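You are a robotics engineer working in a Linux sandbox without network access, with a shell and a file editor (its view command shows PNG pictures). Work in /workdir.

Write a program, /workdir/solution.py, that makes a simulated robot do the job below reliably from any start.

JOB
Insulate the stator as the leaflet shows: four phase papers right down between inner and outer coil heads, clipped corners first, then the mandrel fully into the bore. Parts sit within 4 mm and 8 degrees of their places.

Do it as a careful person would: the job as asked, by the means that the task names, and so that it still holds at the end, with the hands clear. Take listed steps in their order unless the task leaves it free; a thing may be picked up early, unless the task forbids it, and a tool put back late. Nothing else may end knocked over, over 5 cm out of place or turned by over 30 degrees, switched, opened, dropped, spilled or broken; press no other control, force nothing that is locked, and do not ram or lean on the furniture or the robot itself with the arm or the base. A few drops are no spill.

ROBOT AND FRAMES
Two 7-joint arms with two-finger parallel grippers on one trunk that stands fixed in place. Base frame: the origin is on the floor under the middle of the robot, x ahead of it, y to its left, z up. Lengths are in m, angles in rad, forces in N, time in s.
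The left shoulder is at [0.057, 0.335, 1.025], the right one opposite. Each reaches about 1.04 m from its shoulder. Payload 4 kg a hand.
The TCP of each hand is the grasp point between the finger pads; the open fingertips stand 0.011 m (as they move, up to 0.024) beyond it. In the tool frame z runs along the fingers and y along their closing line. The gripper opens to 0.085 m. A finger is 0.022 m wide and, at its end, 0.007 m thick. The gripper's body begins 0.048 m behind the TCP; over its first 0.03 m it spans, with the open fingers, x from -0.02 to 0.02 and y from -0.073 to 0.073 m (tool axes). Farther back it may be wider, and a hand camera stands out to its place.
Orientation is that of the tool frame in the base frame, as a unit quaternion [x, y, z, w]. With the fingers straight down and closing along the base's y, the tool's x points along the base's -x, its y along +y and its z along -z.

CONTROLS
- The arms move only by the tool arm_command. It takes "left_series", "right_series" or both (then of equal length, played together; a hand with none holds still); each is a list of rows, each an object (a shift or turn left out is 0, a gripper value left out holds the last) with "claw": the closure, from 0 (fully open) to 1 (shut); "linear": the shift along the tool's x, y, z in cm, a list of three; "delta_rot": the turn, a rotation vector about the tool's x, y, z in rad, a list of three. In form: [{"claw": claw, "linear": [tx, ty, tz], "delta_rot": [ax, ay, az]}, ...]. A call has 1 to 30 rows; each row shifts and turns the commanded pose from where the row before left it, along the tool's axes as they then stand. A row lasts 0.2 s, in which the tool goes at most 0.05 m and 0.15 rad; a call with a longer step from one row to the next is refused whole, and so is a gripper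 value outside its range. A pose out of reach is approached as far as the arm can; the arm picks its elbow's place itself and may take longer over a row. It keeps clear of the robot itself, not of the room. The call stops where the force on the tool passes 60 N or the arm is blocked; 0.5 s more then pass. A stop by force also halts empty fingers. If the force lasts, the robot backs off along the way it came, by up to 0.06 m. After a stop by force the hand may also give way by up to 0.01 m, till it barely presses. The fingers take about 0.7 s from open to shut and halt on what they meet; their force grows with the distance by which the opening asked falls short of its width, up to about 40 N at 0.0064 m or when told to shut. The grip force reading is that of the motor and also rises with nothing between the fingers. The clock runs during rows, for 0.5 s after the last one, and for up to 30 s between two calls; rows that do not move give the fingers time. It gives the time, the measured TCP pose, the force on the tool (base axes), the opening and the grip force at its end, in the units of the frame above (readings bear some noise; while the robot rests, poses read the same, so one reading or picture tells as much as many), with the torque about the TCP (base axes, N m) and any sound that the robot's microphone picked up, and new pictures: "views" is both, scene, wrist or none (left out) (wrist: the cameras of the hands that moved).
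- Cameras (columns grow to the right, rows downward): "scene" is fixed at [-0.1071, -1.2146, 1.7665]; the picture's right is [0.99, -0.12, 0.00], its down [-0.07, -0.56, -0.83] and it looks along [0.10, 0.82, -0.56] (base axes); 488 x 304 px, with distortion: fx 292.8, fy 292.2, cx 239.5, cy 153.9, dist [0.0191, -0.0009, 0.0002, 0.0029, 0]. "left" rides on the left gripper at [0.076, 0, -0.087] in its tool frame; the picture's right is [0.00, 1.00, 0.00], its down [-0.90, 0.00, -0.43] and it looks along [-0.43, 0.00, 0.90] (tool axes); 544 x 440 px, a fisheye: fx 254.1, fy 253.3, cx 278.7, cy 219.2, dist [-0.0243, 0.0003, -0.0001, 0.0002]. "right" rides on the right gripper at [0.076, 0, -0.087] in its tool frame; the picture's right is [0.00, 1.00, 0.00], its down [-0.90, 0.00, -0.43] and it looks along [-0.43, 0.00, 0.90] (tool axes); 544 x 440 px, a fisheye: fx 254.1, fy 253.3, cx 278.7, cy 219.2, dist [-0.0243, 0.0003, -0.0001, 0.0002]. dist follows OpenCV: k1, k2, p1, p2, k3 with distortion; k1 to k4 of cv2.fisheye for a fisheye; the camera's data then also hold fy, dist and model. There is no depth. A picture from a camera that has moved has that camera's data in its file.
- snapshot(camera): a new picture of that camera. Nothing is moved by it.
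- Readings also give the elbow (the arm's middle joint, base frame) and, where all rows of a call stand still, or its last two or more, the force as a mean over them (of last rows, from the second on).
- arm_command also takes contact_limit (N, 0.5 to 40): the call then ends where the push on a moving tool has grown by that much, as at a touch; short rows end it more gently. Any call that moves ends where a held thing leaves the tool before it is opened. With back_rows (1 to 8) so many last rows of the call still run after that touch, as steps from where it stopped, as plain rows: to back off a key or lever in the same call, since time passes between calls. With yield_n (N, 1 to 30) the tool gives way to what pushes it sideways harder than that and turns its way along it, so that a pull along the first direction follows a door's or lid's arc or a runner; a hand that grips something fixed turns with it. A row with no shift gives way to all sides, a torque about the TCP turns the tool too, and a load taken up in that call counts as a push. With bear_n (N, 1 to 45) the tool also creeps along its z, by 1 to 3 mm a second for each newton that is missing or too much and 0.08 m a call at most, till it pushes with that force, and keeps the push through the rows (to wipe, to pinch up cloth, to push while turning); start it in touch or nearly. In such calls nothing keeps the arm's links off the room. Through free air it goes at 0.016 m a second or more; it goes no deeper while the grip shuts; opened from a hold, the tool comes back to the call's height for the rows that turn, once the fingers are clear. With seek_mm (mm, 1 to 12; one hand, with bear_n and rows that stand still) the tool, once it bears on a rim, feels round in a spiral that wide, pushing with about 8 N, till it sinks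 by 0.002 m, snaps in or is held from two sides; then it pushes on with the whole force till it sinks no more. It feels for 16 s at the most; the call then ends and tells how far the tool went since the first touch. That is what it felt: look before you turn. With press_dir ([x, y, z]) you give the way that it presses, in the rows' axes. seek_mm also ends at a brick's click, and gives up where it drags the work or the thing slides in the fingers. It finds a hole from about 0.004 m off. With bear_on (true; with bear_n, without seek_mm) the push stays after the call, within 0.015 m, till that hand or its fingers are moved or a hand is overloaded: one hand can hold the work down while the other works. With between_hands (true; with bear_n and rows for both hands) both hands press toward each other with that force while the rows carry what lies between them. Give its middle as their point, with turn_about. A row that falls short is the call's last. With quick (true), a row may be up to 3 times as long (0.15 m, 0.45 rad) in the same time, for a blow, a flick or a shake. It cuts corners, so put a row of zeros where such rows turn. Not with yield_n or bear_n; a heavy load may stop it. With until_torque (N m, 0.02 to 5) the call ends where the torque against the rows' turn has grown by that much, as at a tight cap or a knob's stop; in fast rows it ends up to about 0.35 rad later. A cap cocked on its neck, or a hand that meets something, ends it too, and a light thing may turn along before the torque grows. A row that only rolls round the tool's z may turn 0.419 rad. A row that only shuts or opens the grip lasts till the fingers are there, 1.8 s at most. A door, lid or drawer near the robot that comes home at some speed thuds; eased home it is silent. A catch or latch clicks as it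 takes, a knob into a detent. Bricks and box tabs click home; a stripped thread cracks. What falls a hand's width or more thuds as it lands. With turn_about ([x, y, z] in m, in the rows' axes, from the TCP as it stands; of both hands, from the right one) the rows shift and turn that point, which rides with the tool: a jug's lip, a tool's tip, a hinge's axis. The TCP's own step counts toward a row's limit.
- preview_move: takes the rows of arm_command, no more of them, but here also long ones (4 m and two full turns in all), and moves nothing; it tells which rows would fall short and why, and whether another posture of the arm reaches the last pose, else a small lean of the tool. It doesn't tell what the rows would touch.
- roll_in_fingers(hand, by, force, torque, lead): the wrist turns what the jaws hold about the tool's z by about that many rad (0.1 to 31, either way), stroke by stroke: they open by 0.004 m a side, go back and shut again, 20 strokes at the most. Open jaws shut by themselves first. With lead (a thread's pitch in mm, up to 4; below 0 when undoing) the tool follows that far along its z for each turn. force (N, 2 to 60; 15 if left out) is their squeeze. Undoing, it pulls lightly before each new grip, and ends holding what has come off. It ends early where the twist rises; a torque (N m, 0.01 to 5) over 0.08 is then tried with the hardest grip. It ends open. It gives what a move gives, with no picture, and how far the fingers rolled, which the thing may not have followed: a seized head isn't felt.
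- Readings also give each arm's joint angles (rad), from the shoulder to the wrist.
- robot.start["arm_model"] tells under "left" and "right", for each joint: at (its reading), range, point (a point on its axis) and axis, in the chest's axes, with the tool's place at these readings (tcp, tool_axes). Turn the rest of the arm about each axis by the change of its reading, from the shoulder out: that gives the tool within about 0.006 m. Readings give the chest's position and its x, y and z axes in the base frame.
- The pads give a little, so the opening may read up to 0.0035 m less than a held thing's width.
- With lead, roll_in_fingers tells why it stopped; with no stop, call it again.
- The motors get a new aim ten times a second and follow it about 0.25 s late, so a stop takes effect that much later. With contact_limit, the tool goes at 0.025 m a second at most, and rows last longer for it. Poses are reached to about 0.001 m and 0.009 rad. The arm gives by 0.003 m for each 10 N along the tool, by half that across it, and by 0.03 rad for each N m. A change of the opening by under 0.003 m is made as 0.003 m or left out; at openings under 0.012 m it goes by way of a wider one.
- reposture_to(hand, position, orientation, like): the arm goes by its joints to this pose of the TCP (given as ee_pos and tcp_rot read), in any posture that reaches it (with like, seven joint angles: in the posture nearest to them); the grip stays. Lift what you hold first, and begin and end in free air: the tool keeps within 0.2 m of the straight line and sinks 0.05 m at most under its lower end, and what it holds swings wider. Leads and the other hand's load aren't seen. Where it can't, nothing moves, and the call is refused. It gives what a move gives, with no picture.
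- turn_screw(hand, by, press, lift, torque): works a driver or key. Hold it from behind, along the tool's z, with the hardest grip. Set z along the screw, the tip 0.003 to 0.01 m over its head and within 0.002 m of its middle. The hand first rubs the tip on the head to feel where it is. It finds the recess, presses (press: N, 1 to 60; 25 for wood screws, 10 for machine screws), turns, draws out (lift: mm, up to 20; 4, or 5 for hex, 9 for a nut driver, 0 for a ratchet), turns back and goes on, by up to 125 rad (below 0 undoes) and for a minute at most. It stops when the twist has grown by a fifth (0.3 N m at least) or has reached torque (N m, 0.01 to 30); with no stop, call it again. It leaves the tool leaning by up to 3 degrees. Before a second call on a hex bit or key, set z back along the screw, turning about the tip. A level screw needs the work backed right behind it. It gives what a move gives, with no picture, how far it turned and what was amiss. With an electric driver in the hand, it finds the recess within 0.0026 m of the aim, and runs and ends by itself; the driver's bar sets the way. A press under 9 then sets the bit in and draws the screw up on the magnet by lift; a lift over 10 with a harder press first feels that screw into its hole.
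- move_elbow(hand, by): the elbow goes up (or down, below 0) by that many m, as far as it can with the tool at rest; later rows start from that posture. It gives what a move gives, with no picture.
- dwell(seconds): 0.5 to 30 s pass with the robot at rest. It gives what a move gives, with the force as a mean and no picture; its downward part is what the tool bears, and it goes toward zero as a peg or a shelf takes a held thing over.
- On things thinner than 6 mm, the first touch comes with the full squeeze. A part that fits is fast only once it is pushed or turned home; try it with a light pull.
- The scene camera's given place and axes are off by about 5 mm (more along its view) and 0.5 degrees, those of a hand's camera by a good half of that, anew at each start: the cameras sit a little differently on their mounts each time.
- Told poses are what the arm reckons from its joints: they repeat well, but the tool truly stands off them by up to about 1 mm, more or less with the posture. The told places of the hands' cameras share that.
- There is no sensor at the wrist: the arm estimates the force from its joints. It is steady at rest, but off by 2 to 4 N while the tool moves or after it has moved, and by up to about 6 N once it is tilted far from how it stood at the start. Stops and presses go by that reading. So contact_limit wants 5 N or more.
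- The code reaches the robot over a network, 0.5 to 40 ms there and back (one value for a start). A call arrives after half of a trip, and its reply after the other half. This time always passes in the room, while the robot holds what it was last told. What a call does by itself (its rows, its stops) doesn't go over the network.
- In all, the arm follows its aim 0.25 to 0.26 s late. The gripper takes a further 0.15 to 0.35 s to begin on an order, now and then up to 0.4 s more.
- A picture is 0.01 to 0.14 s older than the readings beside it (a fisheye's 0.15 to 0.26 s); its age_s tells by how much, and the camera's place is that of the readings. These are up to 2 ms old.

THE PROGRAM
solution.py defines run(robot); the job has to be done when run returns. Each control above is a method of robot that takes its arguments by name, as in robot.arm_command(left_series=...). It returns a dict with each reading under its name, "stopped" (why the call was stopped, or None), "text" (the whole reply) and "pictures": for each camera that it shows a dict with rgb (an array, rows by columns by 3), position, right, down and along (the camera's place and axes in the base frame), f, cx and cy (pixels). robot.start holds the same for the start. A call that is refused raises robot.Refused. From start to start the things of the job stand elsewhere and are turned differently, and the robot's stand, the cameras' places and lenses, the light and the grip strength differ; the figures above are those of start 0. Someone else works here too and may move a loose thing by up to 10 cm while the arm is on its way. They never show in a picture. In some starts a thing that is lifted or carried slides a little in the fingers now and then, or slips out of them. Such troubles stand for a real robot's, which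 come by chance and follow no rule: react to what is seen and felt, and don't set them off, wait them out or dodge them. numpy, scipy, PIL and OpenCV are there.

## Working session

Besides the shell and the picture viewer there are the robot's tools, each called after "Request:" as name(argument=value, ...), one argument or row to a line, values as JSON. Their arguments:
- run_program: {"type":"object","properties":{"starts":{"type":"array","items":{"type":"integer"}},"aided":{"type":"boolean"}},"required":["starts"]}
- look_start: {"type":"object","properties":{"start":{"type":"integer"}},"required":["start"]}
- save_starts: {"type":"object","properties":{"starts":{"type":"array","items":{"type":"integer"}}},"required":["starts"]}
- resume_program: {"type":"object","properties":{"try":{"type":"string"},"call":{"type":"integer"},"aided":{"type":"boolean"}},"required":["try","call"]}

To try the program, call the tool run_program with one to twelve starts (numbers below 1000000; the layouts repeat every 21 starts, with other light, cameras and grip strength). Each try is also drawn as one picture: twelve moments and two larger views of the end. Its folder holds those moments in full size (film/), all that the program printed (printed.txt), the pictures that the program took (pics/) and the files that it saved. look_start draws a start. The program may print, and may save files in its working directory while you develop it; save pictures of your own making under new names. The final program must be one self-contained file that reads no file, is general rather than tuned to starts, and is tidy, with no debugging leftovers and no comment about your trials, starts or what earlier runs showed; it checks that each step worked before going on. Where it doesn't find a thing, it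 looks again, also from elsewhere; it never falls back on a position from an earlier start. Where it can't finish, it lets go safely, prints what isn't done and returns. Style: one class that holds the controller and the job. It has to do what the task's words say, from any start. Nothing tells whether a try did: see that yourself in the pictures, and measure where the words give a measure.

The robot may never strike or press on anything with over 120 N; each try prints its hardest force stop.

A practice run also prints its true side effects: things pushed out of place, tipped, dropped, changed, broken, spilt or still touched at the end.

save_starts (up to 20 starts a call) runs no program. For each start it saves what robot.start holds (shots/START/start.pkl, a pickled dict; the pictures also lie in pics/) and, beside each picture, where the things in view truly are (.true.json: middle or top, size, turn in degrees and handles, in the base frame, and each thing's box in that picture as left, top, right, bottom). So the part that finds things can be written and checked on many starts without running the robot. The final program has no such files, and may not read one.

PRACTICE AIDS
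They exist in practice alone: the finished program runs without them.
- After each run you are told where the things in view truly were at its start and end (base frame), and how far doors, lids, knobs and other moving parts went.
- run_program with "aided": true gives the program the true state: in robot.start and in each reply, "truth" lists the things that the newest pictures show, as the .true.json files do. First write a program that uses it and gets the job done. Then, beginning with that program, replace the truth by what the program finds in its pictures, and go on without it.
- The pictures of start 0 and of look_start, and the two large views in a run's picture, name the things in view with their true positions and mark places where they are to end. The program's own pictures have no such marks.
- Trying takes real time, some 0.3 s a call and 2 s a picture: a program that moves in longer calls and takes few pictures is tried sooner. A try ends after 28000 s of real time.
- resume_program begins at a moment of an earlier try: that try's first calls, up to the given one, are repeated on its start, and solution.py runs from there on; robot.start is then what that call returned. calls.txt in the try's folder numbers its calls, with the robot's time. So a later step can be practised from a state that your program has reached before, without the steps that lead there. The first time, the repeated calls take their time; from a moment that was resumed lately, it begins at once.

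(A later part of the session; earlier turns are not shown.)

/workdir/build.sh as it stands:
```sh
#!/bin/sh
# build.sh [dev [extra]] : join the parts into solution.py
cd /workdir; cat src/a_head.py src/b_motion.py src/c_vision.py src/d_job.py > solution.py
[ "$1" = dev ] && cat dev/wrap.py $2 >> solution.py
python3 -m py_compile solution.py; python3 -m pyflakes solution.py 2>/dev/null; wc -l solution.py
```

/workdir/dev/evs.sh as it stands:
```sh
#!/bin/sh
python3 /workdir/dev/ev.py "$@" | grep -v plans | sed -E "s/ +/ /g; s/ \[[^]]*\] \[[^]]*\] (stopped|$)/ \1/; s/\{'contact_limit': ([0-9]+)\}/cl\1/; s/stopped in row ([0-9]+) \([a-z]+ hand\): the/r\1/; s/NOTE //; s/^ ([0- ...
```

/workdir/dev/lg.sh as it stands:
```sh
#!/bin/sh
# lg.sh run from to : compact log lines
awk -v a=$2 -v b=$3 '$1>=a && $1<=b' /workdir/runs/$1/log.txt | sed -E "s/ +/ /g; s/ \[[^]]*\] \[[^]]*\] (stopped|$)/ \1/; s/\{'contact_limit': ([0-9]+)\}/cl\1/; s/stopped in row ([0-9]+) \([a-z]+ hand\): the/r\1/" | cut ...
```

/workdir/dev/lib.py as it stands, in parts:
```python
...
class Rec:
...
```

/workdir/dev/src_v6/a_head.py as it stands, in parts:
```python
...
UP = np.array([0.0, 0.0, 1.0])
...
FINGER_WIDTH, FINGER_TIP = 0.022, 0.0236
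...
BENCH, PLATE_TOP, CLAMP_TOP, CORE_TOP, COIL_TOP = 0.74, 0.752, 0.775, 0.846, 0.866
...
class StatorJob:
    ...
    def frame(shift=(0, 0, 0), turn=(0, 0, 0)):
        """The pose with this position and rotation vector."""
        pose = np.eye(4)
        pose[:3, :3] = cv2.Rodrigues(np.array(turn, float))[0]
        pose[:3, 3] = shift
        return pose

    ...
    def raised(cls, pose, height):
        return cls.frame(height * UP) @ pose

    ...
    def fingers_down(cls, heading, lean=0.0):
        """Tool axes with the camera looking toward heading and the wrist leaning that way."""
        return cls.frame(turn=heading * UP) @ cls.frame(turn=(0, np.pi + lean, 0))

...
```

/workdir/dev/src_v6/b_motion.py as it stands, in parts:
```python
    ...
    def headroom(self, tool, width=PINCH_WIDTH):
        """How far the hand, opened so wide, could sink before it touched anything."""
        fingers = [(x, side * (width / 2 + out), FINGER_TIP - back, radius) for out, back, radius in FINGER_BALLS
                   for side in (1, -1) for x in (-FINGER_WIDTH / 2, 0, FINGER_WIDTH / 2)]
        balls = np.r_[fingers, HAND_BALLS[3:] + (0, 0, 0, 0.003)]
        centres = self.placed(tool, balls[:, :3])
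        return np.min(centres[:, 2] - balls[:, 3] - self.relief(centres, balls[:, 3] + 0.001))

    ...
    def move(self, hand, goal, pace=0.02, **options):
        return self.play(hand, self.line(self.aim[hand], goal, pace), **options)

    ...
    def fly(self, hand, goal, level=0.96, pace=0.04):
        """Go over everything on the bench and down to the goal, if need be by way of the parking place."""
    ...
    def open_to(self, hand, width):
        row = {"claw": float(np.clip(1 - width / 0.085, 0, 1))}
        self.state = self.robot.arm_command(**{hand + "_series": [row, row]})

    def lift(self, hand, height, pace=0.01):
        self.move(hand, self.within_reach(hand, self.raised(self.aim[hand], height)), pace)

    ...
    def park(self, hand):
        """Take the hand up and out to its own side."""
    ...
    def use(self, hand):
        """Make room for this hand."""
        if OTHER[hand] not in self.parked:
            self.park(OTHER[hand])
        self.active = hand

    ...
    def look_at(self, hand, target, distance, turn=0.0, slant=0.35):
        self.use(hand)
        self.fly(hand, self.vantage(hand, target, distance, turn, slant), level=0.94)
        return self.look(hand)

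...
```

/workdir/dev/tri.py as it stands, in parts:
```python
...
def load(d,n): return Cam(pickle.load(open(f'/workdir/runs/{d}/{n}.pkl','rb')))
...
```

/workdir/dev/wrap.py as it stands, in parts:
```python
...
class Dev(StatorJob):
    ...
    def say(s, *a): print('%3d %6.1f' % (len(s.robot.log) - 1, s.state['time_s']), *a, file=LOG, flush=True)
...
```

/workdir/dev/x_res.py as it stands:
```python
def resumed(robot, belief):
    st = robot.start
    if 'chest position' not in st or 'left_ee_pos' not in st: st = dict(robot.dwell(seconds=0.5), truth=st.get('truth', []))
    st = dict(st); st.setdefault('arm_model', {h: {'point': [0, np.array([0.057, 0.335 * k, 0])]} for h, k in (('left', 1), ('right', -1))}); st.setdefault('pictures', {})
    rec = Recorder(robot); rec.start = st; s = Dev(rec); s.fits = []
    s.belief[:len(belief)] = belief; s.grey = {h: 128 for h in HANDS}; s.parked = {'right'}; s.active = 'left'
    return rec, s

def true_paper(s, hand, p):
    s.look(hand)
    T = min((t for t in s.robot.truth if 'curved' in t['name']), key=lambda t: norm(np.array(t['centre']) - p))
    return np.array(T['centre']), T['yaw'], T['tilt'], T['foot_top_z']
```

Request:
run_program(
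  starts=[226,227,228,229],
  aided=true,
)

```text
start 226: the program ran to its end; ended at 330 s after 193 calls; force stops 0; side effects: none; picture: runs/045_start226/film.png
truly, at the start (base frame, m): curved phase paper middle [0.572, -0.006, 0.77], turned 20.0 degrees; curved phase paper middle [0.61, 0.007, 0.77], turned 20.0 degrees; curved phase paper middle [0.648, 0.021, 0.77], turned 20.0 degrees; curved phase paper middle [0.685, 0.034, 0.77], turned 20.0 degrees; short stepped mandrel middle [0.717, -0.361, 0.793], turned -119.0 degrees; phase paper holder middle [0.627, 0.013, 0.752], turned 20.0 degrees; cream terminal board middle [0.66, 0.33, 0.751], turned -10.0 degrees
truly, at the end (base frame, m): curved phase paper middle [0.72, -0.167, 0.864], turned -91.0 degrees; curved phase paper middle [0.673, -0.121, 0.864], turned -179.0 degrees; curved phase paper middle [0.667, -0.013, 0.757], turned 110.0 degrees; curved phase paper middle [0.767, -0.12, 0.864], turned 0.0 degrees; short stepped mandrel middle [0.717, -0.361, 0.793], turned -119.0 degrees; phase paper holder middle [0.62, 0.013, 0.752], turned 19.0 degrees; cream terminal board middle [0.66, 0.33, 0.751], turned -10.0 degrees; leaflet middle [1.011, -0.091, 0.873], turned -78.0 degrees; brown spares mailer right front ear middle [0.566, 0.52, 0.741], turned to -0.0 degrees (shut 90.0, open 0.0)
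truly, parts that move: brown spares mailer right front ear turns from 90 (shut) to 0 (open) degrees: -0 at the start, -0 to -0 on the way, -0 at the end; brown spares mailer right inner wall turns from 90 (shut) to 0 (open) degrees: 0 at the start, 0 to 0 on the way, 0 at the end; brown spares mailer right wall top turns from 90 (shut) to 0 (open) degrees: 0 at the start, 0 to 0 on the way, 0 at the end; brown spares mailer right outer wall turns from 90 (shut) to 0 (open) degrees: -0 at the start, -0 to -0 on the way, -0 at the end; brown spares mailer right back ear turns from 90 (shut) to 0 (open) degrees: 0 at the start, 0 to 0 on the way, 0 at the end
['FAIL a fallen paper cannot be taken up']

start 227: the program ran to its end; ended at 646 s after 369 calls; force stops 0; side effects: none; picture: runs/045_start227/film.png
truly, at the start (base frame, m): curved phase paper middle [0.538, 0.272, 0.77], turned -8.0 degrees; curved phase paper middle [0.577, 0.266, 0.77], turned -8.0 degrees; curved phase paper middle [0.617, 0.261, 0.77], turned -8.0 degrees; curved phase paper middle [0.657, 0.255, 0.77], turned -8.0 degrees; short stepped mandrel middle [0.627, -0.09, 0.793], turned -80.0 degrees; phase paper holder middle [0.596, 0.264, 0.752], turned -8.0 degrees
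truly, at the end (base frame, m): curved phase paper middle [0.673, 0.08, 0.864], turned 180.0 degrees; curved phase paper middle [0.72, 0.033, 0.864], turned -90.0 degrees; curved phase paper middle [0.718, 0.126, 0.864], turned 93.0 degrees; curved phase paper middle [0.766, 0.079, 0.864], turned -1.0 degrees; short stepped mandrel middle [0.627, -0.09, 0.793], turned -80.0 degrees; phase paper holder middle [0.59, 0.265, 0.752], turned -8.0 degrees; cream terminal board middle [0.66, 0.53, 0.751], turned -10.0 degrees; leaflet middle [0.991, 0.009, 0.873], turned -109.0 degrees; preload washer middle [0.61, -0.54, 0.759], turned -90.0 degrees; ball bearing middle [0.61, -0.46, 0.744], turned -90.0 degrees; ball bearing middle [0.61, -0.39, 0.744], turned -90.0 degrees; washer rest middle [0.61, -0.54, 0.749], turned -90.0 degrees
truly, parts that move: brown spares mailer right inner wall turns from 90 (shut) to 0 (open) degrees: 0 at the start, 0 to 0 on the way, 0 at the end; brown spares mailer right wall top turns from 90 (shut) to 0 (open) degrees: 0 at the start, 0 to 0 on the way, 0 at the end; brown spares mailer right outer wall turns from 90 (shut) to 0 (open) degrees: -0 at the start, -0 to -0 on the way, -0 at the end; brown spares mailer right front ear turns from 90 (shut) to 0 (open) degrees: -0 at the start, -0 to -0 on the way, -0 at the end
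['ok 149s 0.3', 'ok 265s 2.2', 'ERR [0.3, 0.3, 1.1, 2.2] 208.3']

start 228: the program ran to its end; ended at 1124 s after 630 calls; force stops 0; side effects: none; picture: runs/045_start228/film.png
truly, at the start (base frame, m): curved phase paper middle [0.599, 0.151, 0.77], turned 2.0 degrees; curved phase paper middle [0.639, 0.153, 0.77], turned 2.0 degrees; curved phase paper middle [0.679, 0.155, 0.77], turned 2.0 degrees; curved phase paper middle [0.719, 0.156, 0.77], turned 2.0 degrees; short stepped mandrel middle [0.615, -0.208, 0.793], turned -53.0 degrees; phase paper holder middle [0.657, 0.154, 0.752], turned 2.0 degrees
truly, at the end (base frame, m): curved phase paper middle [0.72, -0.066, 0.864], turned -90.0 degrees; curved phase paper middle [0.673, -0.02, 0.864], turned 179.0 degrees; curved phase paper middle [0.767, -0.021, 0.864], turned 0.0 degrees; curved phase paper middle [0.72, 0.027, 0.864], turned 91.0 degrees; short stepped mandrel middle [0.615, -0.208, 0.793], turned -53.0 degrees; phase paper holder middle [0.651, 0.157, 0.752], turned 5.0 degrees; leaflet middle [0.951, 0.002, 0.873], turned -95.0 degrees; cream terminal board middle [0.66, 0.43, 0.751], turned -10.0 degrees; ball bearing middle [0.61, -0.49, 0.744], turned -90.0 degrees
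truly, parts that move: brown spares mailer right inner wall turns from 90 (shut) to 0 (open) degrees: 0 at the start, 0 to 0 on the way, 0 at the end; brown spares mailer right wall top turns from 90 (shut) to 0 (open) degrees: 0 at the start, 0 to 0 on the way, 0 at the end; brown spares mailer right outer wall turns from 90 (shut) to 0 (open) degrees: -0 at the start, -0 to -0 on the way, -0 at the end; brown spares mailer right back ear turns from 90 (shut) to 0 (open) degrees: 0 at the start, 0 to 0 on the way, 0 at the end; brown spares mailer right lid wing turns from 90 (shut) to 0 (open) degrees: 0 at the start, 0 to 0 on the way, 0 at the end; brown spares mailer right front ear turns from 90 (shut) to 0 (open) degrees: -0 at the start, -0 to -0 on the way, -0 at the end
['ok 153s 2.1', 'ok 384s 0.3', 'ERR [0.3, 0.7, 1.0, 0.3] 228.5']

start 229: the program ran to its end; ended at 964 s after 481 calls; force stops 0; side effects: none; picture: runs/045_start229/film.png
truly, at the start (base frame, m): curved phase paper middle [0.637, 0.209, 0.77], turned -4.0 degrees; curved phase paper middle [0.677, 0.207, 0.77], turned -4.0 degrees; curved phase paper middle [0.717, 0.204, 0.77], turned -4.0 degrees; curved phase paper middle [0.756, 0.201, 0.77], turned -4.0 degrees; short stepped mandrel middle [0.598, -0.183, 0.793], turned -110.0 degrees; cream terminal board middle [0.61, 0.48, 0.751], turned -10.0 degrees; brown spares mailer right inner wall middle [0.6, 0.598, 0.741], turned to 0.0 degrees (shut 90.0, open 0.0); phase paper holder middle [0.695, 0.205, 0.752], turned -4.0 degrees; brown spares mailer right wall top middle [0.6, 0.63, 0.741], turned to 0.0 degrees (shut 90.0, open 0.0); brown spares mailer right front ear middle [0.516, 0.67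, 0.741], turned to -0.0 degrees (shut 90.0, open 0.0); brown spares mailer right outer wall middle [0.6, 0.662, 0.741], turned to -0.0 degrees (shut 90.0, open 0.0)
truly, at the end (base frame, m): curved phase paper middle [0.671, -0.017, 0.864], turned -89.0 degrees; curved phase paper middle [0.71, 0.151, 0.744], turned 87.0 degrees; curved phase paper middle [0.623, 0.029, 0.864], turned 180.0 degrees; curved phase paper middle [0.717, 0.03, 0.864], turned 1.0 degrees; short stepped mandrel middle [0.598, -0.183, 0.793], turned -110.0 degrees; phase paper holder middle [0.699, 0.218, 0.752], turned -1.0 degrees; cream terminal board middle [0.61, 0.48, 0.751], turned -10.0 degrees; leaflet middle [0.948, 0.086, 0.873], turned -100.0 degrees; ball bearing middle [0.56, -0.44, 0.744], turned -90.0 degrees; ball bearing middle [0.56, -0.51, 0.744], turned -90.0 degrees; preload washer middle [0.56, -0.59, 0.759], turned -90.0 degrees; washer rest middle [0.56, -0.59, 0.749], turned -90.0 degrees; brown spares mailer right inner wall middle [0.6, 0.598, 0.741], turned to 0.0 degrees (shut 90.0, open 0.0)
truly, parts that move: brown spares mailer right inner wall turns from 90 (shut) to 0 (open) degrees: 0 at the start, 0 to 0 on the way, 0 at the end; brown spares mailer right wall top turns from 90 (shut) to 0 (open) degrees: 0 at the start, 0 to 0 on the way, 0 at the end; brown spares mailer right front ear turns from 90 (shut) to 0 (open) degrees: -0 at the start, -0 to -0 on the way, -0 at the end; brown spares mailer right outer wall turns from 90 (shut) to 0 (open) degrees: -0 at the start, -0 to -0 on the way, -0 at the end; brown spares mailer right back ear turns from 90 (shut) to 0 (open) degrees: 0 at the start, 0 to 0 on the way, 0 at the end; brown spares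 mailer right lid wing turns from 90 (shut) to 0 (open) degrees: 0 at the start, 0 to 0 on the way, 0 at the end
['ok 85s 1.1', 'FAIL a fallen paper cannot be taken up']
```

```bash
cd /workdir && sh dev/evs.sh 045_start226 | tail -12;  sh dev/evs.sh 045_start229 | tail -40; sed -n '/def plan_nudge/,/def nudge/p' src/d_job.py; cat dev/show.py
```

```text
== 045_start226 ['FAIL a fallen paper cannot be taken up']
136 ---- DROP 0 [ 0.645 -0.0172]
167 nudged to [ 0.6541 -0.0294 0.748 ]
184 nudged to [ 0.6641 -0.0104 0.748 ]
162 grip off [-10. -0. 0.] lean 65 tip 19.4
171 ok 85s 1.1
185 ---- DROP 1 [0.7132 0.1971]
210 stray [0.6671 0.1408 0.7512] up [-0.91 -0.32 0.26] yaw -32
210 scoop 15.2 right tip [ 46. -19. 30.] dir [0.4 0.9 0.3] serve 100
245 stray [0.7123 0.1402 0.7475] up [-0.92 -0.39 0.01] yaw -24
251 nudged to [0.7322 0.1223 0.748 ]
259 stray [0.7214 0.1432 0.745 ] up [-0.98 -0.2 -0.02] yaw -4
264 nudged to [0.7182 0.1383 0.748 ]
272 stray [0.7211 0.1431 0.7454] up [-0.99 -0.11 0.03] yaw -2
278 nudged to [0.7433 0.1295 0.748 ]
286 stray [0.7237 0.1437 0.7442] up [-1. -0.09 0.01] yaw -3
292 nudged to [0.6932 0.1493 0.748 ]
300 stray [0.718 0.1463 0.7449] up [-1. -0.01 -0.02] yaw -22
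306 nudged to [0.6834 0.1473 0.748 ]
314 stray [0.7144 0.1451 0.7459] up [-0.97 -0.25 -0.01] yaw -13
320 nudged to [0.7355 0.1522 0.748 ]
328 stray [0.7147 0.145 0.7459] up [-0.97 -0.24 -0.02] yaw -13
334 nudged to [0.6874 0.1256 0.748 ]
342 stray [0.7143 0.145 0.7455] up [-0.97 -0.23 -0.01] yaw -13
348 nudged to [0.695 0.1696 0.748 ]
356 stray [0.7108 0.1477 0.7439] up [-1. -0.08 -0. ] yaw -24
362 nudged to [0.6762 0.1466 0.748 ]
370 stray [0.7111 0.1481 0.7441] up [-1. -0.09 0.01] yaw -24
376 nudged to [0.6724 0.1446 0.748 ]
384 stray [0.7084 0.1441 0.7455] up [-0.96 -0.28 -0. ] yaw -13
390 nudged to [0.7305 0.1267 0.748 ]
398 stray [0.7178 0.1497 0.7441] up [-1. -0.02 -0. ] yaw 3
403 nudged to [0.7135 0.1457 0.748 ]
411 stray [0.7175 0.1498 0.7445] up [-1. -0. -0.01] yaw 3
417 nudged to [0.6924 0.1623 0.748 ]
425 stray [0.7105 0.1521 0.7445] up [-1. 0.02 -0.01] yaw -1
431 nudged to [0.7054 0.1513 0.748 ]
439 stray [0.7104 0.1522 0.7444] up [-1. 0.01 -0.01] yaw -1
445 nudged to [0.7335 0.1394 0.748 ]
453 stray [0.7143 0.1512 0.7445] up [-1. 0. 0.01] yaw -2
459 nudged to [0.6884 0.1649 0.748 ]
467 stray [0.7105 0.1521 0.7438] up [-1. -0. -0.] yaw -5
473 nudged to [0.7044 0.1509 0.748 ]
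481 stray [0.7099 0.1525 0.745 ] up [-1. 0.01 -0.02] yaw -3
    def plan_nudge(self, paper):
        """The hand, and the poses between which its shut fingers push a paper toward more room."""
        middle = (paper @ PAPER_MIDDLE)[:3, 3]
        edges = self.placed(paper, self.paper_pieces()).reshape(-1, 4, 3)
        points = np.linspace(edges[:, 0], edges[:, 1], 8).reshape(-1, 3)
        plans = []
        for angle, aside in itertools.product(np.radians(np.arange(0, 360, 20)), (0, 0.014, -0.014)):
            lane = self.upright(*middle[:2], BENCH, angle) @ self.frame((0, aside, 0))
            way = lane[:3, 0]
            along, off, height = self.placed(inv(lane), points).T
            ahead = self.relief(middle + np.outer((0.025, 0.045, 0.065, 0.085), way), 0.02) - BENCH
            cost = 30 * np.sum(ahead > height.min() + 0.004) + 4 * way @ self.stator[:3, 0] + 200 * abs(aside)
            for hand, turn, lean, roll in itertools.product(HANDS, (-0.8, 0, 0.8), (0.1, 0.45, 0.8), (0, 1.5, -1.5)):
                tool = self.fingers_down(self.homeward(hand, middle) + turn, lean) @ self.frame(turn=roll * UP)
                first = along[abs(off) < 0.02].min(initial=0) - 0.006 - abs(way @ tool[:3, :2]) @ (0.011, 0.007)
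                path = [self.frame(self.placed(lane, (first + run, 0, 0))) @ tool @ self.frame(-FINGER_TIP * UP)
                        for run in np.linspace(0, 0.048, 5)]
                rise = -min(self.headroom(at, 0) for at in path)
                if rise - 0.005 * lean < height[abs(off) < 0.007].max(initial=0) - 0.002:
                    ends = [self.raised(at, rise) for at in path[::4]]
                    strain = sum(self.strain(hand, at, 0.1) for at in ends)
                    plans.append((cost + 40 * self.repeats(way) + 3 * lean + strain, hand, *ends))
        cost, *plan = min(plans, key=lambda plan: plan[0], default=(np.inf,))
        if cost > 200:
            raise RuntimeError("a fallen paper cannot be taken up")
        return plan

    def nudge(self, paper):
"""show.py scale cols [crop=x0,y0,x1,y1] [nofit] run call call run call ..."""
exec(open('/workdir/dev/lib.py').read())
ims=[];crop=None;fits=True
for a in sys.argv[3:]:
    if a.startswith('crop='): crop=list(map(int,a[5:].split(',')))
    elif a=='nofit': fits=False
    elif a.isdigit(): ims.append(R.shown(int(a),float(sys.argv[1]),crop,fits))
    else: R=Rec(a)
sheet(ims,int(sys.argv[2]))
```

```bash
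cd /workdir && sh dev/lg.sh 045_start226 150 200 200 | grep -v "stator ok\|spot board" | head -50; python3 - <<'EOF'
exec(open('/workdir/dev/lib.py').read())
for n in ('045_start226','045_start229'):
    R=Rec(n); print(R.shots[-8:])
EOF
```

```text
150 225.4 play left 12 ok [ 0.523 -0.214 0.954] err [-0.7 0.1 -0.5] 0.004 [0.9, 0.7, 0.6] 0.0082 
153 227.1 match holder [0.6261 0.0118 0.752 ] yaw 19.8 tilt 0.0 c 33 l 0.82 moved [-0.3 4.2 0. ] [ 0. 0. -6.] TRUE-est [0.9 1.2 0. ] 20.0 0
153 227.1 spot patch [(0.97, [0.738, -0.219]), (0.67, [0.675, -0.015])]
153 227.1 spot patch [(0.66, [0.675, -0.015]), (0.34, [0.372, 0.249])]
153 227.1 spot patch [(0.88, [0.666, -0.342]), (0.88, [0.666, -0.015]), (0.87, [0.597, -0.282]), (0.83, [0.708, -0.336]), (0.31, [0.759, -0.294])]
153 227.1 spot patch [(1.0, [0.672, 0.0]), (0.95, [0.747, -0.051]), (0.89, [0.915, -0.021]), (0.84, [0.807, -0.117]), (0.83, [0.912, -0.063]), (0.4, [0.756, -0.012])]
154 230.5 play left 11 ok [0.666 0.089 0.94 ] err [ 0.1 -0.1 1. ] 0.008 [-0.4, -0.6, 1.0] 0.0082 
158 238.2 play left 23 ok [ 0.58 -0.023 0.94 ] err [1.1 0.6 0. ] 0.007 [1.1, 2.5, -0.5] 0.0082 
161 241.5 spot patch [(0.62, [0.673, -0.017])]
161 241.5 spot patch [(0.95, [0.676, -0.011])]
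161 241.5 match holder [0.6277 0.0136 0.752 ] yaw 19.5 tilt 0.0 c 46 l 0.89 moved [-1.3 -2.2 0. ] [ 0. 0. -0.3] TRUE-est [-0.7 -0.6 0. ] 20.0 0
161 241.5 match holder [0.6264 0.012 0.752 ] yaw 19.6 tilt 0.0 c 39 l 0.83 moved [-1.8 0.5 0. ] [0. 0. 0.1] TRUE-est [0.6 1. 0. ] 20.0 0
161 241.5 stray fit [ 0.6762 -0.0109 0.748 ] [0.34 0.21 0.18 0.37]
162 251.4 shut 0.0 33.6 [1.0, 2.3, -0.9] 
163 255.3 play left 12 ok [0.717 0.017 0.96 ] err [ 0.3 -0.2 -0.3] 0.001 [1.3, 0.8, 0.8] 0.0 
165 259.5 play left 6 cl8 ok [0.717 0.017 0.78 ] err [-0.6 0.9 0.2] 0.003 [1.0, 0.4, 1.4] 0.0 
166 262.6 play left 13 cl8 ok [ 0.68 -0.014 0.78 ] err [ 0.5 -0.2 0.3] 0.003 [0.8, -0.5, 1.3] 0.0 
167 264.8 NOTE nudged to [ 0.6541 -0.0294 0.748 ]
168 270.3 play left 21 ok [0.39 0.455 1.125] err [ 1.3 -1.5 1.1] 0.004 [0.0, 0.9, 0.2] 0.0 
169 274.9 play right 16 ok [0.577 0.016 0.94 ] err [ 0.2 0. -0. ] 0.003 [-1.0, 0.8, -1.1] 0.0199 
173 280.9 play right 15 ok [ 0.581 -0.067 0.94 ] err [ 0.7 -0.3 -0.1] 0.006 [-0.8, 2.9, -1.4] 0.0199 
176 283.0 spot patch [(0.89, [0.667, -0.013])]
176 283.0 spot patch [(1.0, [0.664, -0.01])]
176 283.0 match holder [0.6196 0.0132 0.752 ] yaw 19.2 tilt 0.0 c 42 l 0.89 moved [-1.5 -2.5 0. ] [ 0. 0. -0.4] TRUE-est [ 0.4 -0.2 0. ] 19.0 0
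176 283.0 match holder [ 0.5542 -0.0093 0.752 ] yaw 19.1 tilt 0.0 c 24 l 0.68 moved [9.9 6.9 0. ] [ 0. 0. -6.5] TRUE-est [65.8 22.3 0. ] 19.0 0
176 283.0 match curved [0.6001 0.0068 0.77 ] yaw 19.3 tilt 0.0 c 10 l 0.59 moved [-1.7 0.4 0. ] [0. 0. 0.2] TRUE-est [ 67.9 -19.8 -13. ] 110.0 87
176 283.0 match holder [0.6199 0.0129 0.752 ] yaw 19.2 tilt 0.0 c 44 l 0.90 moved [-0. 0.8 0. ] [0. 0. 0.] TRUE-est [0.1 0.1 0. ] 19.0 0
176 283.0 match holder [ 0.5544 -0.0103 0.752 ] yaw 19.6 tilt 0.0 c 24 l 0.65 moved [12.3 8.4 0. ] [ 0. 0. -11.5] TRUE-est [65.6 23.3 0. ] 19.0 0
176 283.0 stray fit [ 0.6641 -0.0104 0.748 ] [0.56 0.38 0.46 0.59]
177 294.6 play right 16 ok [ 0.387 -0.454 1.125] err [-1.3 0.3 0.6] 0.005 [-1.1, 1.0, -1.1] 0.0199 
178 299.1 unwind right [ 0.39 -0.45 1.12] [0.5 1.5 0. ] [-1.2 0.2 -1. 1.5 0.1 1.5 -0.1] -> [-0.2 0.1 0.2 1.5 -0. 1.5 0. ] [0.001 0.003]
179 300.7 shut 0.0 34.0 [0.1, -0.5, 0.7] 
180 304.6 play left 17 ok [ 0.627 -0.028 0.96 ] err [-0. -1.5 1.1] 0.005 [0.4, 0.2, 1.9] 0.0 
182 307.8 play left 5 cl8 ok [ 0.627 -0.028 0.77 ] err [1. 0.5 2.8] 0.004 [-0.8, 0.1, 5.6] 0.0 
183 309.1 play left 12 cl8 NOT [ 0.672 -0.011 0.77 ] err [-38.2 -13.3 2.9] 0.002 [1.2, -0.1, 2.8] 0.0 r4 force on the tool changed by as much as was asked; the commanded pose now lies on the row's lin
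184 310.6 NOTE nudged to [ 0.6641 -0.0104 0.748 ]
185 316.0 play left 20 ok [0.39 0.455 1.125] err [-1.2 -1.8 -1.7] 0.001 [-0.5, 0.6, 0.5] 0.0 
186 320.5 play right 16 ok [0.586 0.033 0.94 ] err [ 1. -1.3 0.1] 0.003 [-0.4, -0.7, -1.5] 0.0199 
190 327.3 play right 15 ok [ 0.582 -0.054 0.94 ] err [ 0.5 0.8 -2.1] 0.003 [-0.6, 1.6, -1.1] 0.0199 
193 329.5 spot patch [(0.84, [0.665, -0.015])]
193 329.5 spot patch [(1.0, [0.665, -0.015])]
193 329.5 match holder [0.6196 0.0132 0.752 ] yaw 19.2 tilt 0.0 c 43 l 0.88 moved [-1.5 -2.6 0. ] [ 0. 0. -0.] TRUE-est [ 0.4 -0.2 0. ] 19.0 0
193 329.5 match holder [ 0.5534 -0.01 0.752 ] yaw 18.7 tilt 0.0 c 21 l 0.63 moved [8.9 6.7 0. ] [ 0. 0. -6.5] TRUE-est [66.6 23. 0. ] 19.0 0
193 329.5 match holder [0.6196 0.0131 0.752 ] yaw 19.2 tilt 0.0 c 49 l 0.90 moved [-0.2 1.2 0. ] [0. 0. 0.] TRUE-est [ 0.4 -0.1 0. ] 19.0 0
193 329.5 stray fit [ 0.6651 -0.0154 0.748 ] [0.46 0.31 0.44 0.57]
[149, 153, 157, 161, 172, 176, 189, 193]
[435, 439, 449, 453, 463, 467, 477, 481]
```

```bash
cd /workdir && python3 dev/show.py 1 3 nofit 045_start226 157 161 189 193 045_start229 477 481
```

```text
(no output)
```

View /workdir/pics/a.png

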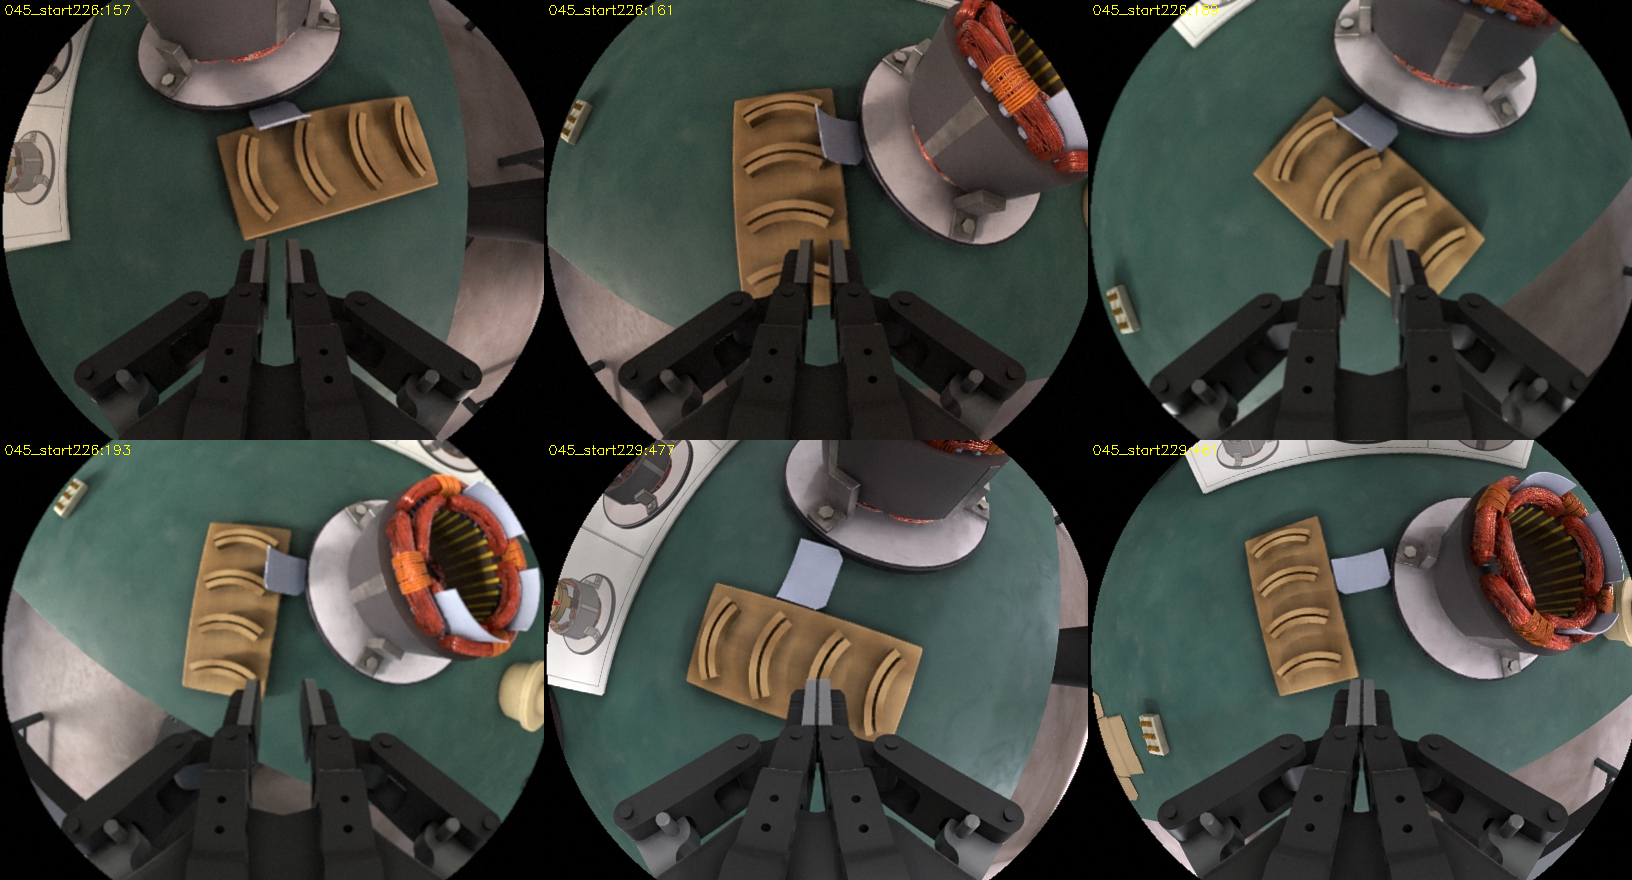

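```bash
cd /workdir && sh dev/lg.sh 045_start229 205 365 150 | grep  "cl8\|cl12\|NOTE\|match holder.* l 0.9" | awk '!/match holder/ || !s[$1]++' | cut -c1-130 | head -70
```

```text
210 342.2 match holder [0.6984 0.206 0.752 ] yaw -2.9 tilt 0.0 c 53 l 0.96 moved [ 0.3 -1.2 0. ] [0. 0. 0.4] TRUE-est [-0.4 -1. 0.
210 342.2 NOTE stray [0.6671 0.1408 0.7512] up [-0.91 -0.32 0.26] yaw -32
210 342.2 NOTE scoop 15.2 right tip [ 46. -19. 30.] dir [0.4 0.9 0.3] serve 100 z [ 0.6 -0.2 -0.8] push [ 9. 18. 7.]
230 383.5 play right 9 cl8 ok [0.654 0.125 0.779] err [0. 0.4 0.9] 0.004 [-1.9, 1.5, 3.8] 0.0205 
231 384.6 play right 3 cl12 ok [0.656 0.13 0.779] err [ 0.2 -1.3 1.1] 0.002 [-2.1, -1.0, 4.3] 0.0205 
232 387.0 play right 9 cl12 ok [0.663 0.143 0.786] err [ 0.4 1.4 -1. ] 0.003 [-1.9, 0.2, 0.4] 0.0205 
245 413.3 match holder [0.6986 0.2086 0.752 ] yaw -3.5 tilt 0.0 c 54 l 0.96 moved [0.8 1.7 0. ] [ 0. 0. -0.6] TRUE-est [ 0.4 -0.6 
245 413.3 NOTE stray [0.7123 0.1402 0.7475] up [-0.92 -0.39 0.01] yaw -24
249 429.0 play left 5 cl8 ok [0.672 0.162 0.767] err [-0.3 -1.4 0.8] 0.004 [-2.8, -1.6, 0.6] 0.0 
250 431.9 play left 12 cl8 ok [0.717 0.146 0.767] err [-0.5 0.3 -0.8] 0.006 [-2.9, 1.1, -0.2] 0.0 
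251 433.5 NOTE nudged to [0.7322 0.1223 0.748 ]
259 446.7 match holder [0.6989 0.2102 0.752 ] yaw -3.4 tilt 0.0 c 50 l 0.92 moved [ 1.2 -0.8 0. ] [0. 0. 0.2] TRUE-est [ 0.1 -1.2 
259 446.7 NOTE stray [0.7214 0.1432 0.745 ] up [-0.98 -0.2 -0.02] yaw -4
263 463.3 play left 5 cl8 NOT [0.681 0.159 0.766] err [0.1 0.7 4. ] 0.003 [-1.3, 0.1, 1.1] 0.0 r5 force on the tool changed by as 
264 464.8 NOTE nudged to [0.7182 0.1383 0.748 ]
272 477.7 match holder [0.6989 0.2103 0.752 ] yaw -3.3 tilt 0.0 c 52 l 0.92 moved [ 1.2 -0.6 0. ] [ 0. 0. -0.] TRUE-est [ 0.1 -1.3
272 477.7 NOTE stray [0.7211 0.1431 0.7454] up [-0.99 -0.11 0.03] yaw -2
276 493.2 play left 5 cl8 NOT [0.681 0.159 0.766] err [ 0.7 -0.5 3.7] 0.005 [-2.4, -0.1, 1.7] 0.0 r5 force on the tool changed by 
277 496.1 play left 12 cl8 ok [0.726 0.143 0.766] err [-0.4 -0.7 0.4] 0.007 [-3.5, -0.4, 0.1] 0.0 
278 497.7 NOTE nudged to [0.7433 0.1295 0.748 ]
286 510.7 match holder [0.6989 0.2108 0.752 ] yaw -3.1 tilt 0.0 c 51 l 0.92 moved [ 1.1 -0.1 0. ] [0. 0. 0.2] TRUE-est [ 0.1 -1.8 
286 510.7 NOTE stray [0.7237 0.1437 0.7442] up [-1. -0.09 0.01] yaw -3
290 526.7 play left 6 cl8 ok [0.759 0.138 0.765] err [ 0.1 -1. -1.1] 0.003 [-0.9, -0.8, -0.1] 0.0 
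291 529.9 play left 13 cl8 ok [0.714 0.155 0.765] err [ 0.2 -0.3 -0.1] 0.003 [-1.2, -1.7, -0.6] 0.0 
292 531.5 NOTE nudged to [0.6932 0.1493 0.748 ]
300 544.6 match holder [0.6992 0.2147 0.752 ] yaw -2.0 tilt 0.0 c 56 l 0.95 moved [ 1.5 -0.2 0. ] [0. 0. 1.1] TRUE-est [-0.2 -0.7 
300 544.6 NOTE stray [0.718 0.1463 0.7449] up [-1. -0.01 -0.02] yaw -22
304 561.9 play left 5 cl8 ok [0.756 0.155 0.766] err [-0.5 0.3 -0.1] 0.004 [-0.5, -1.3, 0.5] 0.0 
305 564.8 play left 12 cl8 ok [0.708 0.155 0.766] err [0.2 0.4 0.8] 0.005 [0.8, -0.7, 0.7] 0.0 
306 566.4 NOTE nudged to [0.6834 0.1473 0.748 ]
314 577.0 match holder [0.6989 0.2157 0.752 ] yaw -1.9 tilt 0.0 c 52 l 0.92 moved [1.2 0.8 0. ] [0. 0. 0.1] TRUE-est [ 0.1 -0.7 0.
314 577.0 NOTE stray [0.7144 0.1451 0.7459] up [-0.97 -0.25 -0.01] yaw -13
318 593.0 play left 5 cl8 ok [0.67 0.147 0.768] err [-0.2 0.9 -0.5] 0.005 [-2.3, 1.5, -0.1] 0.0 
319 596.0 play left 12 cl8 ok [0.715 0.163 0.768] err [-0. -0.2 0.3] 0.002 [-2.9, -1.3, -2.2] 0.0 
320 597.5 NOTE nudged to [0.7355 0.1522 0.748 ]
328 608.7 match holder [0.699 0.2158 0.752 ] yaw -1.9 tilt 0.0 c 48 l 0.94 moved [1.2 0.9 0. ] [0. 0. 0.1] TRUE-est [ 0. -0.8 0. ]
328 608.7 NOTE stray [0.7147 0.145 0.7459] up [-0.97 -0.24 -0.02] yaw -13
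332 624.7 play left 6 cl8 ok [0.757 0.175 0.776] err [ 0.7 -1.3 2.5] 0.005 [-0.4, -2.5, 4.3] 0.0 
333 627.7 play left 12 cl8 ok [0.72 0.144 0.776] err [-1.3 -0.2 -0.6] 0.004 [-1.6, 0.1, -0.5] 0.0 
334 629.3 NOTE nudged to [0.6874 0.1256 0.748 ]
342 642.5 match holder [0.6983 0.2155 0.752 ] yaw -1.9 tilt 0.0 c 55 l 0.95 moved [0.6 0.6 0. ] [ 0. 0. -0.1] TRUE-est [ 0.7 -0.5 
342 642.5 NOTE stray [0.7143 0.145 0.7455] up [-0.97 -0.23 -0.01] yaw -13
346 658.5 play left 5 cl8 ok [0.743 0.124 0.765] err [-0.2 -0.2 -0. ] 0.006 [-2.2, -0.6, -0.5] 0.0 
347 661.6 play left 13 cl8 ok [0.719 0.166 0.765] err [-0.6 -0.3 0.5] 0.009 [-0.5, -1.9, -2.3] 0.0 
348 663.2 NOTE nudged to [0.695 0.1696 0.748 ]
356 676.5 match holder [0.6987 0.2169 0.752 ] yaw -1.6 tilt 0.0 c 54 l 0.95 moved [ 1.1 -2.1 0. ] [0. 0. 0.3] TRUE-est [ 0.3 -0.9 
356 676.5 NOTE stray [0.7108 0.1477 0.7439] up [-1. -0.08 -0. ] yaw -24
360 693.2 play left 6 cl8 ok [0.751 0.157 0.765] err [-0.6 -0.5 -1.3] 0.004 [-0.1, -0.1, -1.0] 0.0 
361 696.2 play left 12 cl8 ok [0.703 0.157 0.765] err [-0.4 -0.2 1.4] 0.004 [-0.9, -1.2, -1.3] 0.0 
362 697.7 NOTE nudged to [0.6762 0.1466 0.748 ]
```

```bash
cd /workdir && cat dev/x_res.py; echo; cat dev/x_fric.py | head -40; sed -n 475,483p runs/045_start229/calls.txt | cut -c1-150; python3 - <<'EOF'
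import pickle
for n in ('drops','cases'):
    d=pickle.load(open(f'/workdir/dev/{n}.pkl','rb')); print(n,len(d),type(d[0]),str(d[0])[:300])
EOF
```

```text
def resumed(robot, belief):
    st = robot.start
    if 'chest position' not in st or 'left_ee_pos' not in st: st = dict(robot.dwell(seconds=0.5), truth=st.get('truth', []))
    st = dict(st); st.setdefault('arm_model', {h: {'point': [0, np.array([0.057, 0.335 * k, 0])]} for h, k in (('left', 1), ('right', -1))}); st.setdefault('pictures', {})
    rec = Recorder(robot); rec.start = st; s = Dev(rec); s.fits = []
    s.belief[:len(belief)] = belief; s.grey = {h: 128 for h in HANDS}; s.parked = {'right'}; s.active = 'left'
    return rec, s

def true_paper(s, hand, p):
    s.look(hand)
    T = min((t for t in s.robot.truth if 'curved' in t['name']), key=lambda t: norm(np.array(t['centre']) - p))
    return np.array(T['centre']), T['yaw'], T['tilt'], T['foot_top_z']


def run(robot):
    rec, s = resumed(robot, (0.658, -0.023, 0)); hand = 'left'
    try:
        mid, yaw, *_ = true_paper(s, hand, (0.5, 0.02, 0.74)); sign = 1
        for width, across, lean, force, along in ((0, 0, 0, 3, 0), (0, 0, 0, 6, 0), (0, 0, 0, 6, 1), (0, 1, 0, 6, 0), (0, 1, 0, 12, 0), (0.012, 0, 0, 6, 0), (0, 0, 0.5, 6, 0), (0, 1, 0.5, 6, 1)):
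            top = np.radians(yaw)
            shift = s.polar(0.012 * sign, top + along * np.pi / 2, 0); sign = -sign
            def tool_at(h): return s.frame(np.r_[mid[:2], BENCH + 0.007]) @ s.fingers_down(h, lean) @ s.frame((FINGER_WIDTH / 2 * (lean > 0), 0, -FINGER_TIP))
            h = min((top + across * np.pi / 2 + k * np.pi for k in (0, 1)), key=lambda h: s.strain(hand, tool_at(h)) + s.crowding(tool_at(h)))
            s.open_to(hand, width)
            s.fly(hand, s.raised(tool_at(h), 0.006), level=0.80)
            s.move(hand, s.raised(tool_at(h), -0.005), 0.003)
            start = s.aim[hand]; d = (-UP @ start[:3, :3]).tolist()
            s.play(hand, [start] * 5, bear_n=force, press_dir=d); s.aim[hand] = start = s.pose(hand)
            s.say('touch', s.fingertip_height(s.pose(hand)), s.state[hand + '_ft_force'])
            s.move(hand, s.frame(shift) @ start, 0.003, bear_n=force, press_dir=d)
            s.say('dragged', s.fingertip_height(s.pose(hand)), s.state[hand + '_ft_force'], (s.pose(hand) - start)[:3, 3])
            s.aim[hand] = s.pose(hand); s.lift(hand, 0.03, 0.006)
            new, yaw2, *r = true_paper(s, hand, mid)
            s.say('RESULT', width, across, lean, force, along, 'asked', shift, 'went', new - mid, yaw2 - yaw, r); mid, yaw = new, yaw2
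    except Exception:
        print(traceback.format_exc()[-300:])
    pickle.dump(dict(log=rec.log, fits=s.fits, belief=s.belief), open('record.pkl', 'wb'))
475 955.3 s arm_command
476 956.3 s dwell
477 956.4 s snapshot
478 960.7 s arm_command
479 962.7 s arm_command
480 963.7 s dwell
481 963.7 s snapshot
drops 24 <class 'tuple'> ('/workdir/runs/017_start0', [29, 32, 35], [([0.663, 0.109, 0.75], 10.0, 90, [0.74, 0.759])])
cases 24 <class 'tuple'> (array([[ 0.22490022,  0.959814  , -0.16785998,  0.65552112],
       [ 0.03671657,  0.16380299,  0.98580955,  0.0907595 ],
       [ 0.97368978, -0.22787203,  0.00159825,  0.70553439],
       [ 0.        ,  0.        ,  0.        ,  1.        ]]), array([[ 0.91274333,  0.40853349,  0.        ,  0.582
```

```bash
cd /workdir && grep -h RESULT runs/*/log.txt | sed -E 's/ +/ /g' | cut -c1-170 | head -20; grep -l "nudged" runs/*/log.txt | wc -l; grep -c "nudged" runs/0[34]*/log.txt | grep -v ":0"; grep -l "NOTE stray" runs/0[34]*/log.txt | wc -l; ls -d runs/0[34]* | wc -l
```

```text
 10 95.8 RESULT 0 0 0 3 0 asked [-0.0098 0.0069 0. ] went [0. 0. 0.] -180.0 [90, [0.74, 0.748]]
 18 105.3 RESULT 0 0 0 6 0 asked [-0.0098 0.0069 0. ] went [-0.001 0. 0. ] 0.0 [90, [0.739, 0.748]]
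 28 127.3 RESULT 0 0 0 6 1 asked [0.0069 0.0098 0. ] went [0.001 0.002 0. ] 0.0 [90, [0.739, 0.748]]
 36 139.8 RESULT 0 1 0 6 0 asked [-0.0098 0.0069 0. ] went [0. 0. 0.] 0.0 [90, [0.74, 0.748]]
 44 149.3 RESULT 0 1 0 12 0 asked [ 0.0098 -0.0069 0. ] went [ 0.001 -0.001 0. ] 0.0 [90, [0.74, 0.748]]
 53 168.1 RESULT 0.012 0 0 6 0 asked [-0.0098 0.0069 0. ] went [-0.001 0.001 0. ] 180.0 [90, [0.74, 0.748]]
 62 184.1 RESULT 0 0 0.5 6 0 asked [-0.0098 0.0069 0. ] went [-0.003 0.002 0. ] -180.0 [90, [0.74, 0.748]]
 70 196.8 RESULT 0 1 0.5 6 1 asked [-0.0069 -0.0098 0. ] went [ 0. -0.001 0. ] 0.0 [90, [0.74, 0.748]]
 24 125.7 RESULT 45 0 18 12 0.0012 (array([0.504, 0.021, 0.776]), 145.0, 90, [0.763, 0.789]) in tool [-0.0021 0.0066 0.0347]
 55 181.4 RESULT 50 35 30 13 0.0016 (array([0.497, 0.026, 0.776]), 145.0, 89, [0.76, 0.792]) in tool [ 0.0077 -0.0071 0.0352]
 82 225.8 RESULT 55 35 30 13 0.0008 (array([0.493, 0.026, 0.77 ]), 146.0, 89, [0.754, 0.786]) in tool [ 0.0115 -0.0078 0.0404]
109 269.8 RESULT 50 35 27 16 0.0016 (array([0.49 , 0.029, 0.779]), 144.0, 90, [0.762, 0.795]) in tool [ 0.0066 -0.0062 0.0327]
10
runs/030_start2/log.txt:1
runs/030_start4/log.txt:15
runs/032_start4/log.txt:2
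runs/032_start7/log.txt:6
runs/032_start9/log.txt:2
runs/034_start59/log.txt:2
runs/043_start211/log.txt:2
runs/045_start226/log.txt:2
runs/045_start229/log.txt:17
18
78
```

```bash
cd /workdir && cp -r src dev/src_v7 && cat dev/x_res.py > dev/x_n.py && cat >> dev/x_n.py <<'EOF'

def run(robot):
    rec, s = resumed(robot, (0.67, 0.03, 0)); hand = 'left'
    s.parked = {'right'}
    try:
        s.use(hand); s.park('right'); s.open_to(hand, 0)
        mid, yaw, *_ = true_paper(s, hand, (0.71, 0.15, 0.74))
        for way, lean, roll, press in ((1, 0.1, 0, 0.0015), (1, 0.45, 0, 0.0015), (1, 0.1, 1.5, 0.0015), (-1, 0.1, 0, 0.0025), (1, 0.45, 1.5, 0.002)):
            tool = s.fingers_down(np.pi, lean) @ s.frame(turn=roll * UP)
            path = [s.frame((mid[0] + way * d, mid[1] - 0.002, BENCH)) @ tool @ s.frame(-FINGER_TIP * UP) for d in (-0.042, -0.005)]
            rise = -min(s.headroom(p, 0) for p in path) - press
            a, b = (s.raised(p, rise) for p in path)
            s.fly(hand, s.raised(a, 0.015)); s.move(hand, a, 0.003, contact_limit=10); s.move(hand, b, 0.004, contact_limit=12); s.lift(hand, 0.08)
            s.look_at(hand, np.r_[mid[:2], BENCH], 0.2)
            new, yaw2, *r = true_paper(s, hand, mid)
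            s.say('RESULT', way, lean, roll, press, 'rise %.4f' % rise, 'went', new - mid, yaw2 - yaw, r); mid, yaw = new, yaw2
    except Exception:
        print(traceback.format_exc()[-300:])
    pickle.dump(dict(log=rec.log, fits=s.fits, belief=s.belief), open('record.pkl', 'wb'))
EOF
./build.sh dev dev/x_n.py
```

```text
1533 solution.py
```

Request:
resume_program(
  try="045_start229",
  call=481,
  aided=true,
)

```text
start 229: the program ran to its end; ended at 1053 s after 59 calls; force stops 0; side effects: none; picture: runs/046_start229/film.png
truly, at the start (base frame, m): curved phase paper middle [0.637, 0.209, 0.77], turned -4.0 degrees; curved phase paper middle [0.677, 0.207, 0.77], turned -4.0 degrees; curved phase paper middle [0.717, 0.204, 0.77], turned -4.0 degrees; curved phase paper middle [0.756, 0.201, 0.77], turned -4.0 degrees; short stepped mandrel middle [0.598, -0.183, 0.793], turned -110.0 degrees; cream terminal board middle [0.61, 0.48, 0.751], turned -10.0 degrees; brown spares mailer right inner wall middle [0.6, 0.598, 0.741], turned to 0.0 degrees (shut 90.0, open 0.0); phase paper holder middle [0.695, 0.205, 0.752], turned -4.0 degrees; brown spares mailer right wall top middle [0.6, 0.63, 0.741], turned to 0.0 degrees (shut 90.0, open 0.0); brown spares mailer right front ear middle [0.516, 0.67, 0.741], turned to -0.0 degrees (shut 90.0, open 0.0); brown spares mailer right outer wall middle [0.6, 0.662, 0.741], turned to -0.0 degrees (shut 90.0, open 0.0)
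truly, at the end (base frame, m): curved phase paper middle [0.671, -0.017, 0.864], turned -89.0 degrees; curved phase paper middle [0.71, 0.151, 0.744], turned 87.0 degrees; curved phase paper middle [0.623, 0.029, 0.864], turned 180.0 degrees; curved phase paper middle [0.717, 0.03, 0.864], turned 1.0 degrees; short stepped mandrel middle [0.598, -0.183, 0.793], turned -110.0 degrees; phase paper holder middle [0.699, 0.218, 0.752], turned -1.0 degrees; leaflet middle [0.948, 0.086, 0.873], turned -100.0 degrees; cream terminal board middle [0.61, 0.48, 0.751], turned -10.0 degrees; ball bearing middle [0.56, -0.44, 0.744], turned -90.0 degrees; ball bearing middle [0.56, -0.51, 0.744], turned -90.0 degrees; preload washer middle [0.56, -0.59, 0.759], turned -90.0 degrees; washer rest middle [0.56, -0.59, 0.749], turned -90.0 degrees; brown spares mailer right inner wall middle [0.6, 0.598, 0.741], turned to 0.0 degrees (shut 90.0, open 0.0)
truly, parts that move: brown spares mailer right inner wall turns from 90 (shut) to 0 (open) degrees: 0 at the start, 0 to 0 on the way, 0 at the end; brown spares mailer right wall top turns from 90 (shut) to 0 (open) degrees: 0 at the start, 0 to 0 on the way, 0 at the end; brown spares mailer right front ear turns from 90 (shut) to 0 (open) degrees: -0 at the start, -0 to -0 on the way, -0 at the end; brown spares mailer right outer wall turns from 90 (shut) to 0 (open) degrees: -0 at the start, -0 to -0 on the way, -0 at the end; brown spares mailer right back ear turns from 90 (shut) to 0 (open) degrees: 0 at the start, 0 to 0 on the way, 0 at the end
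```

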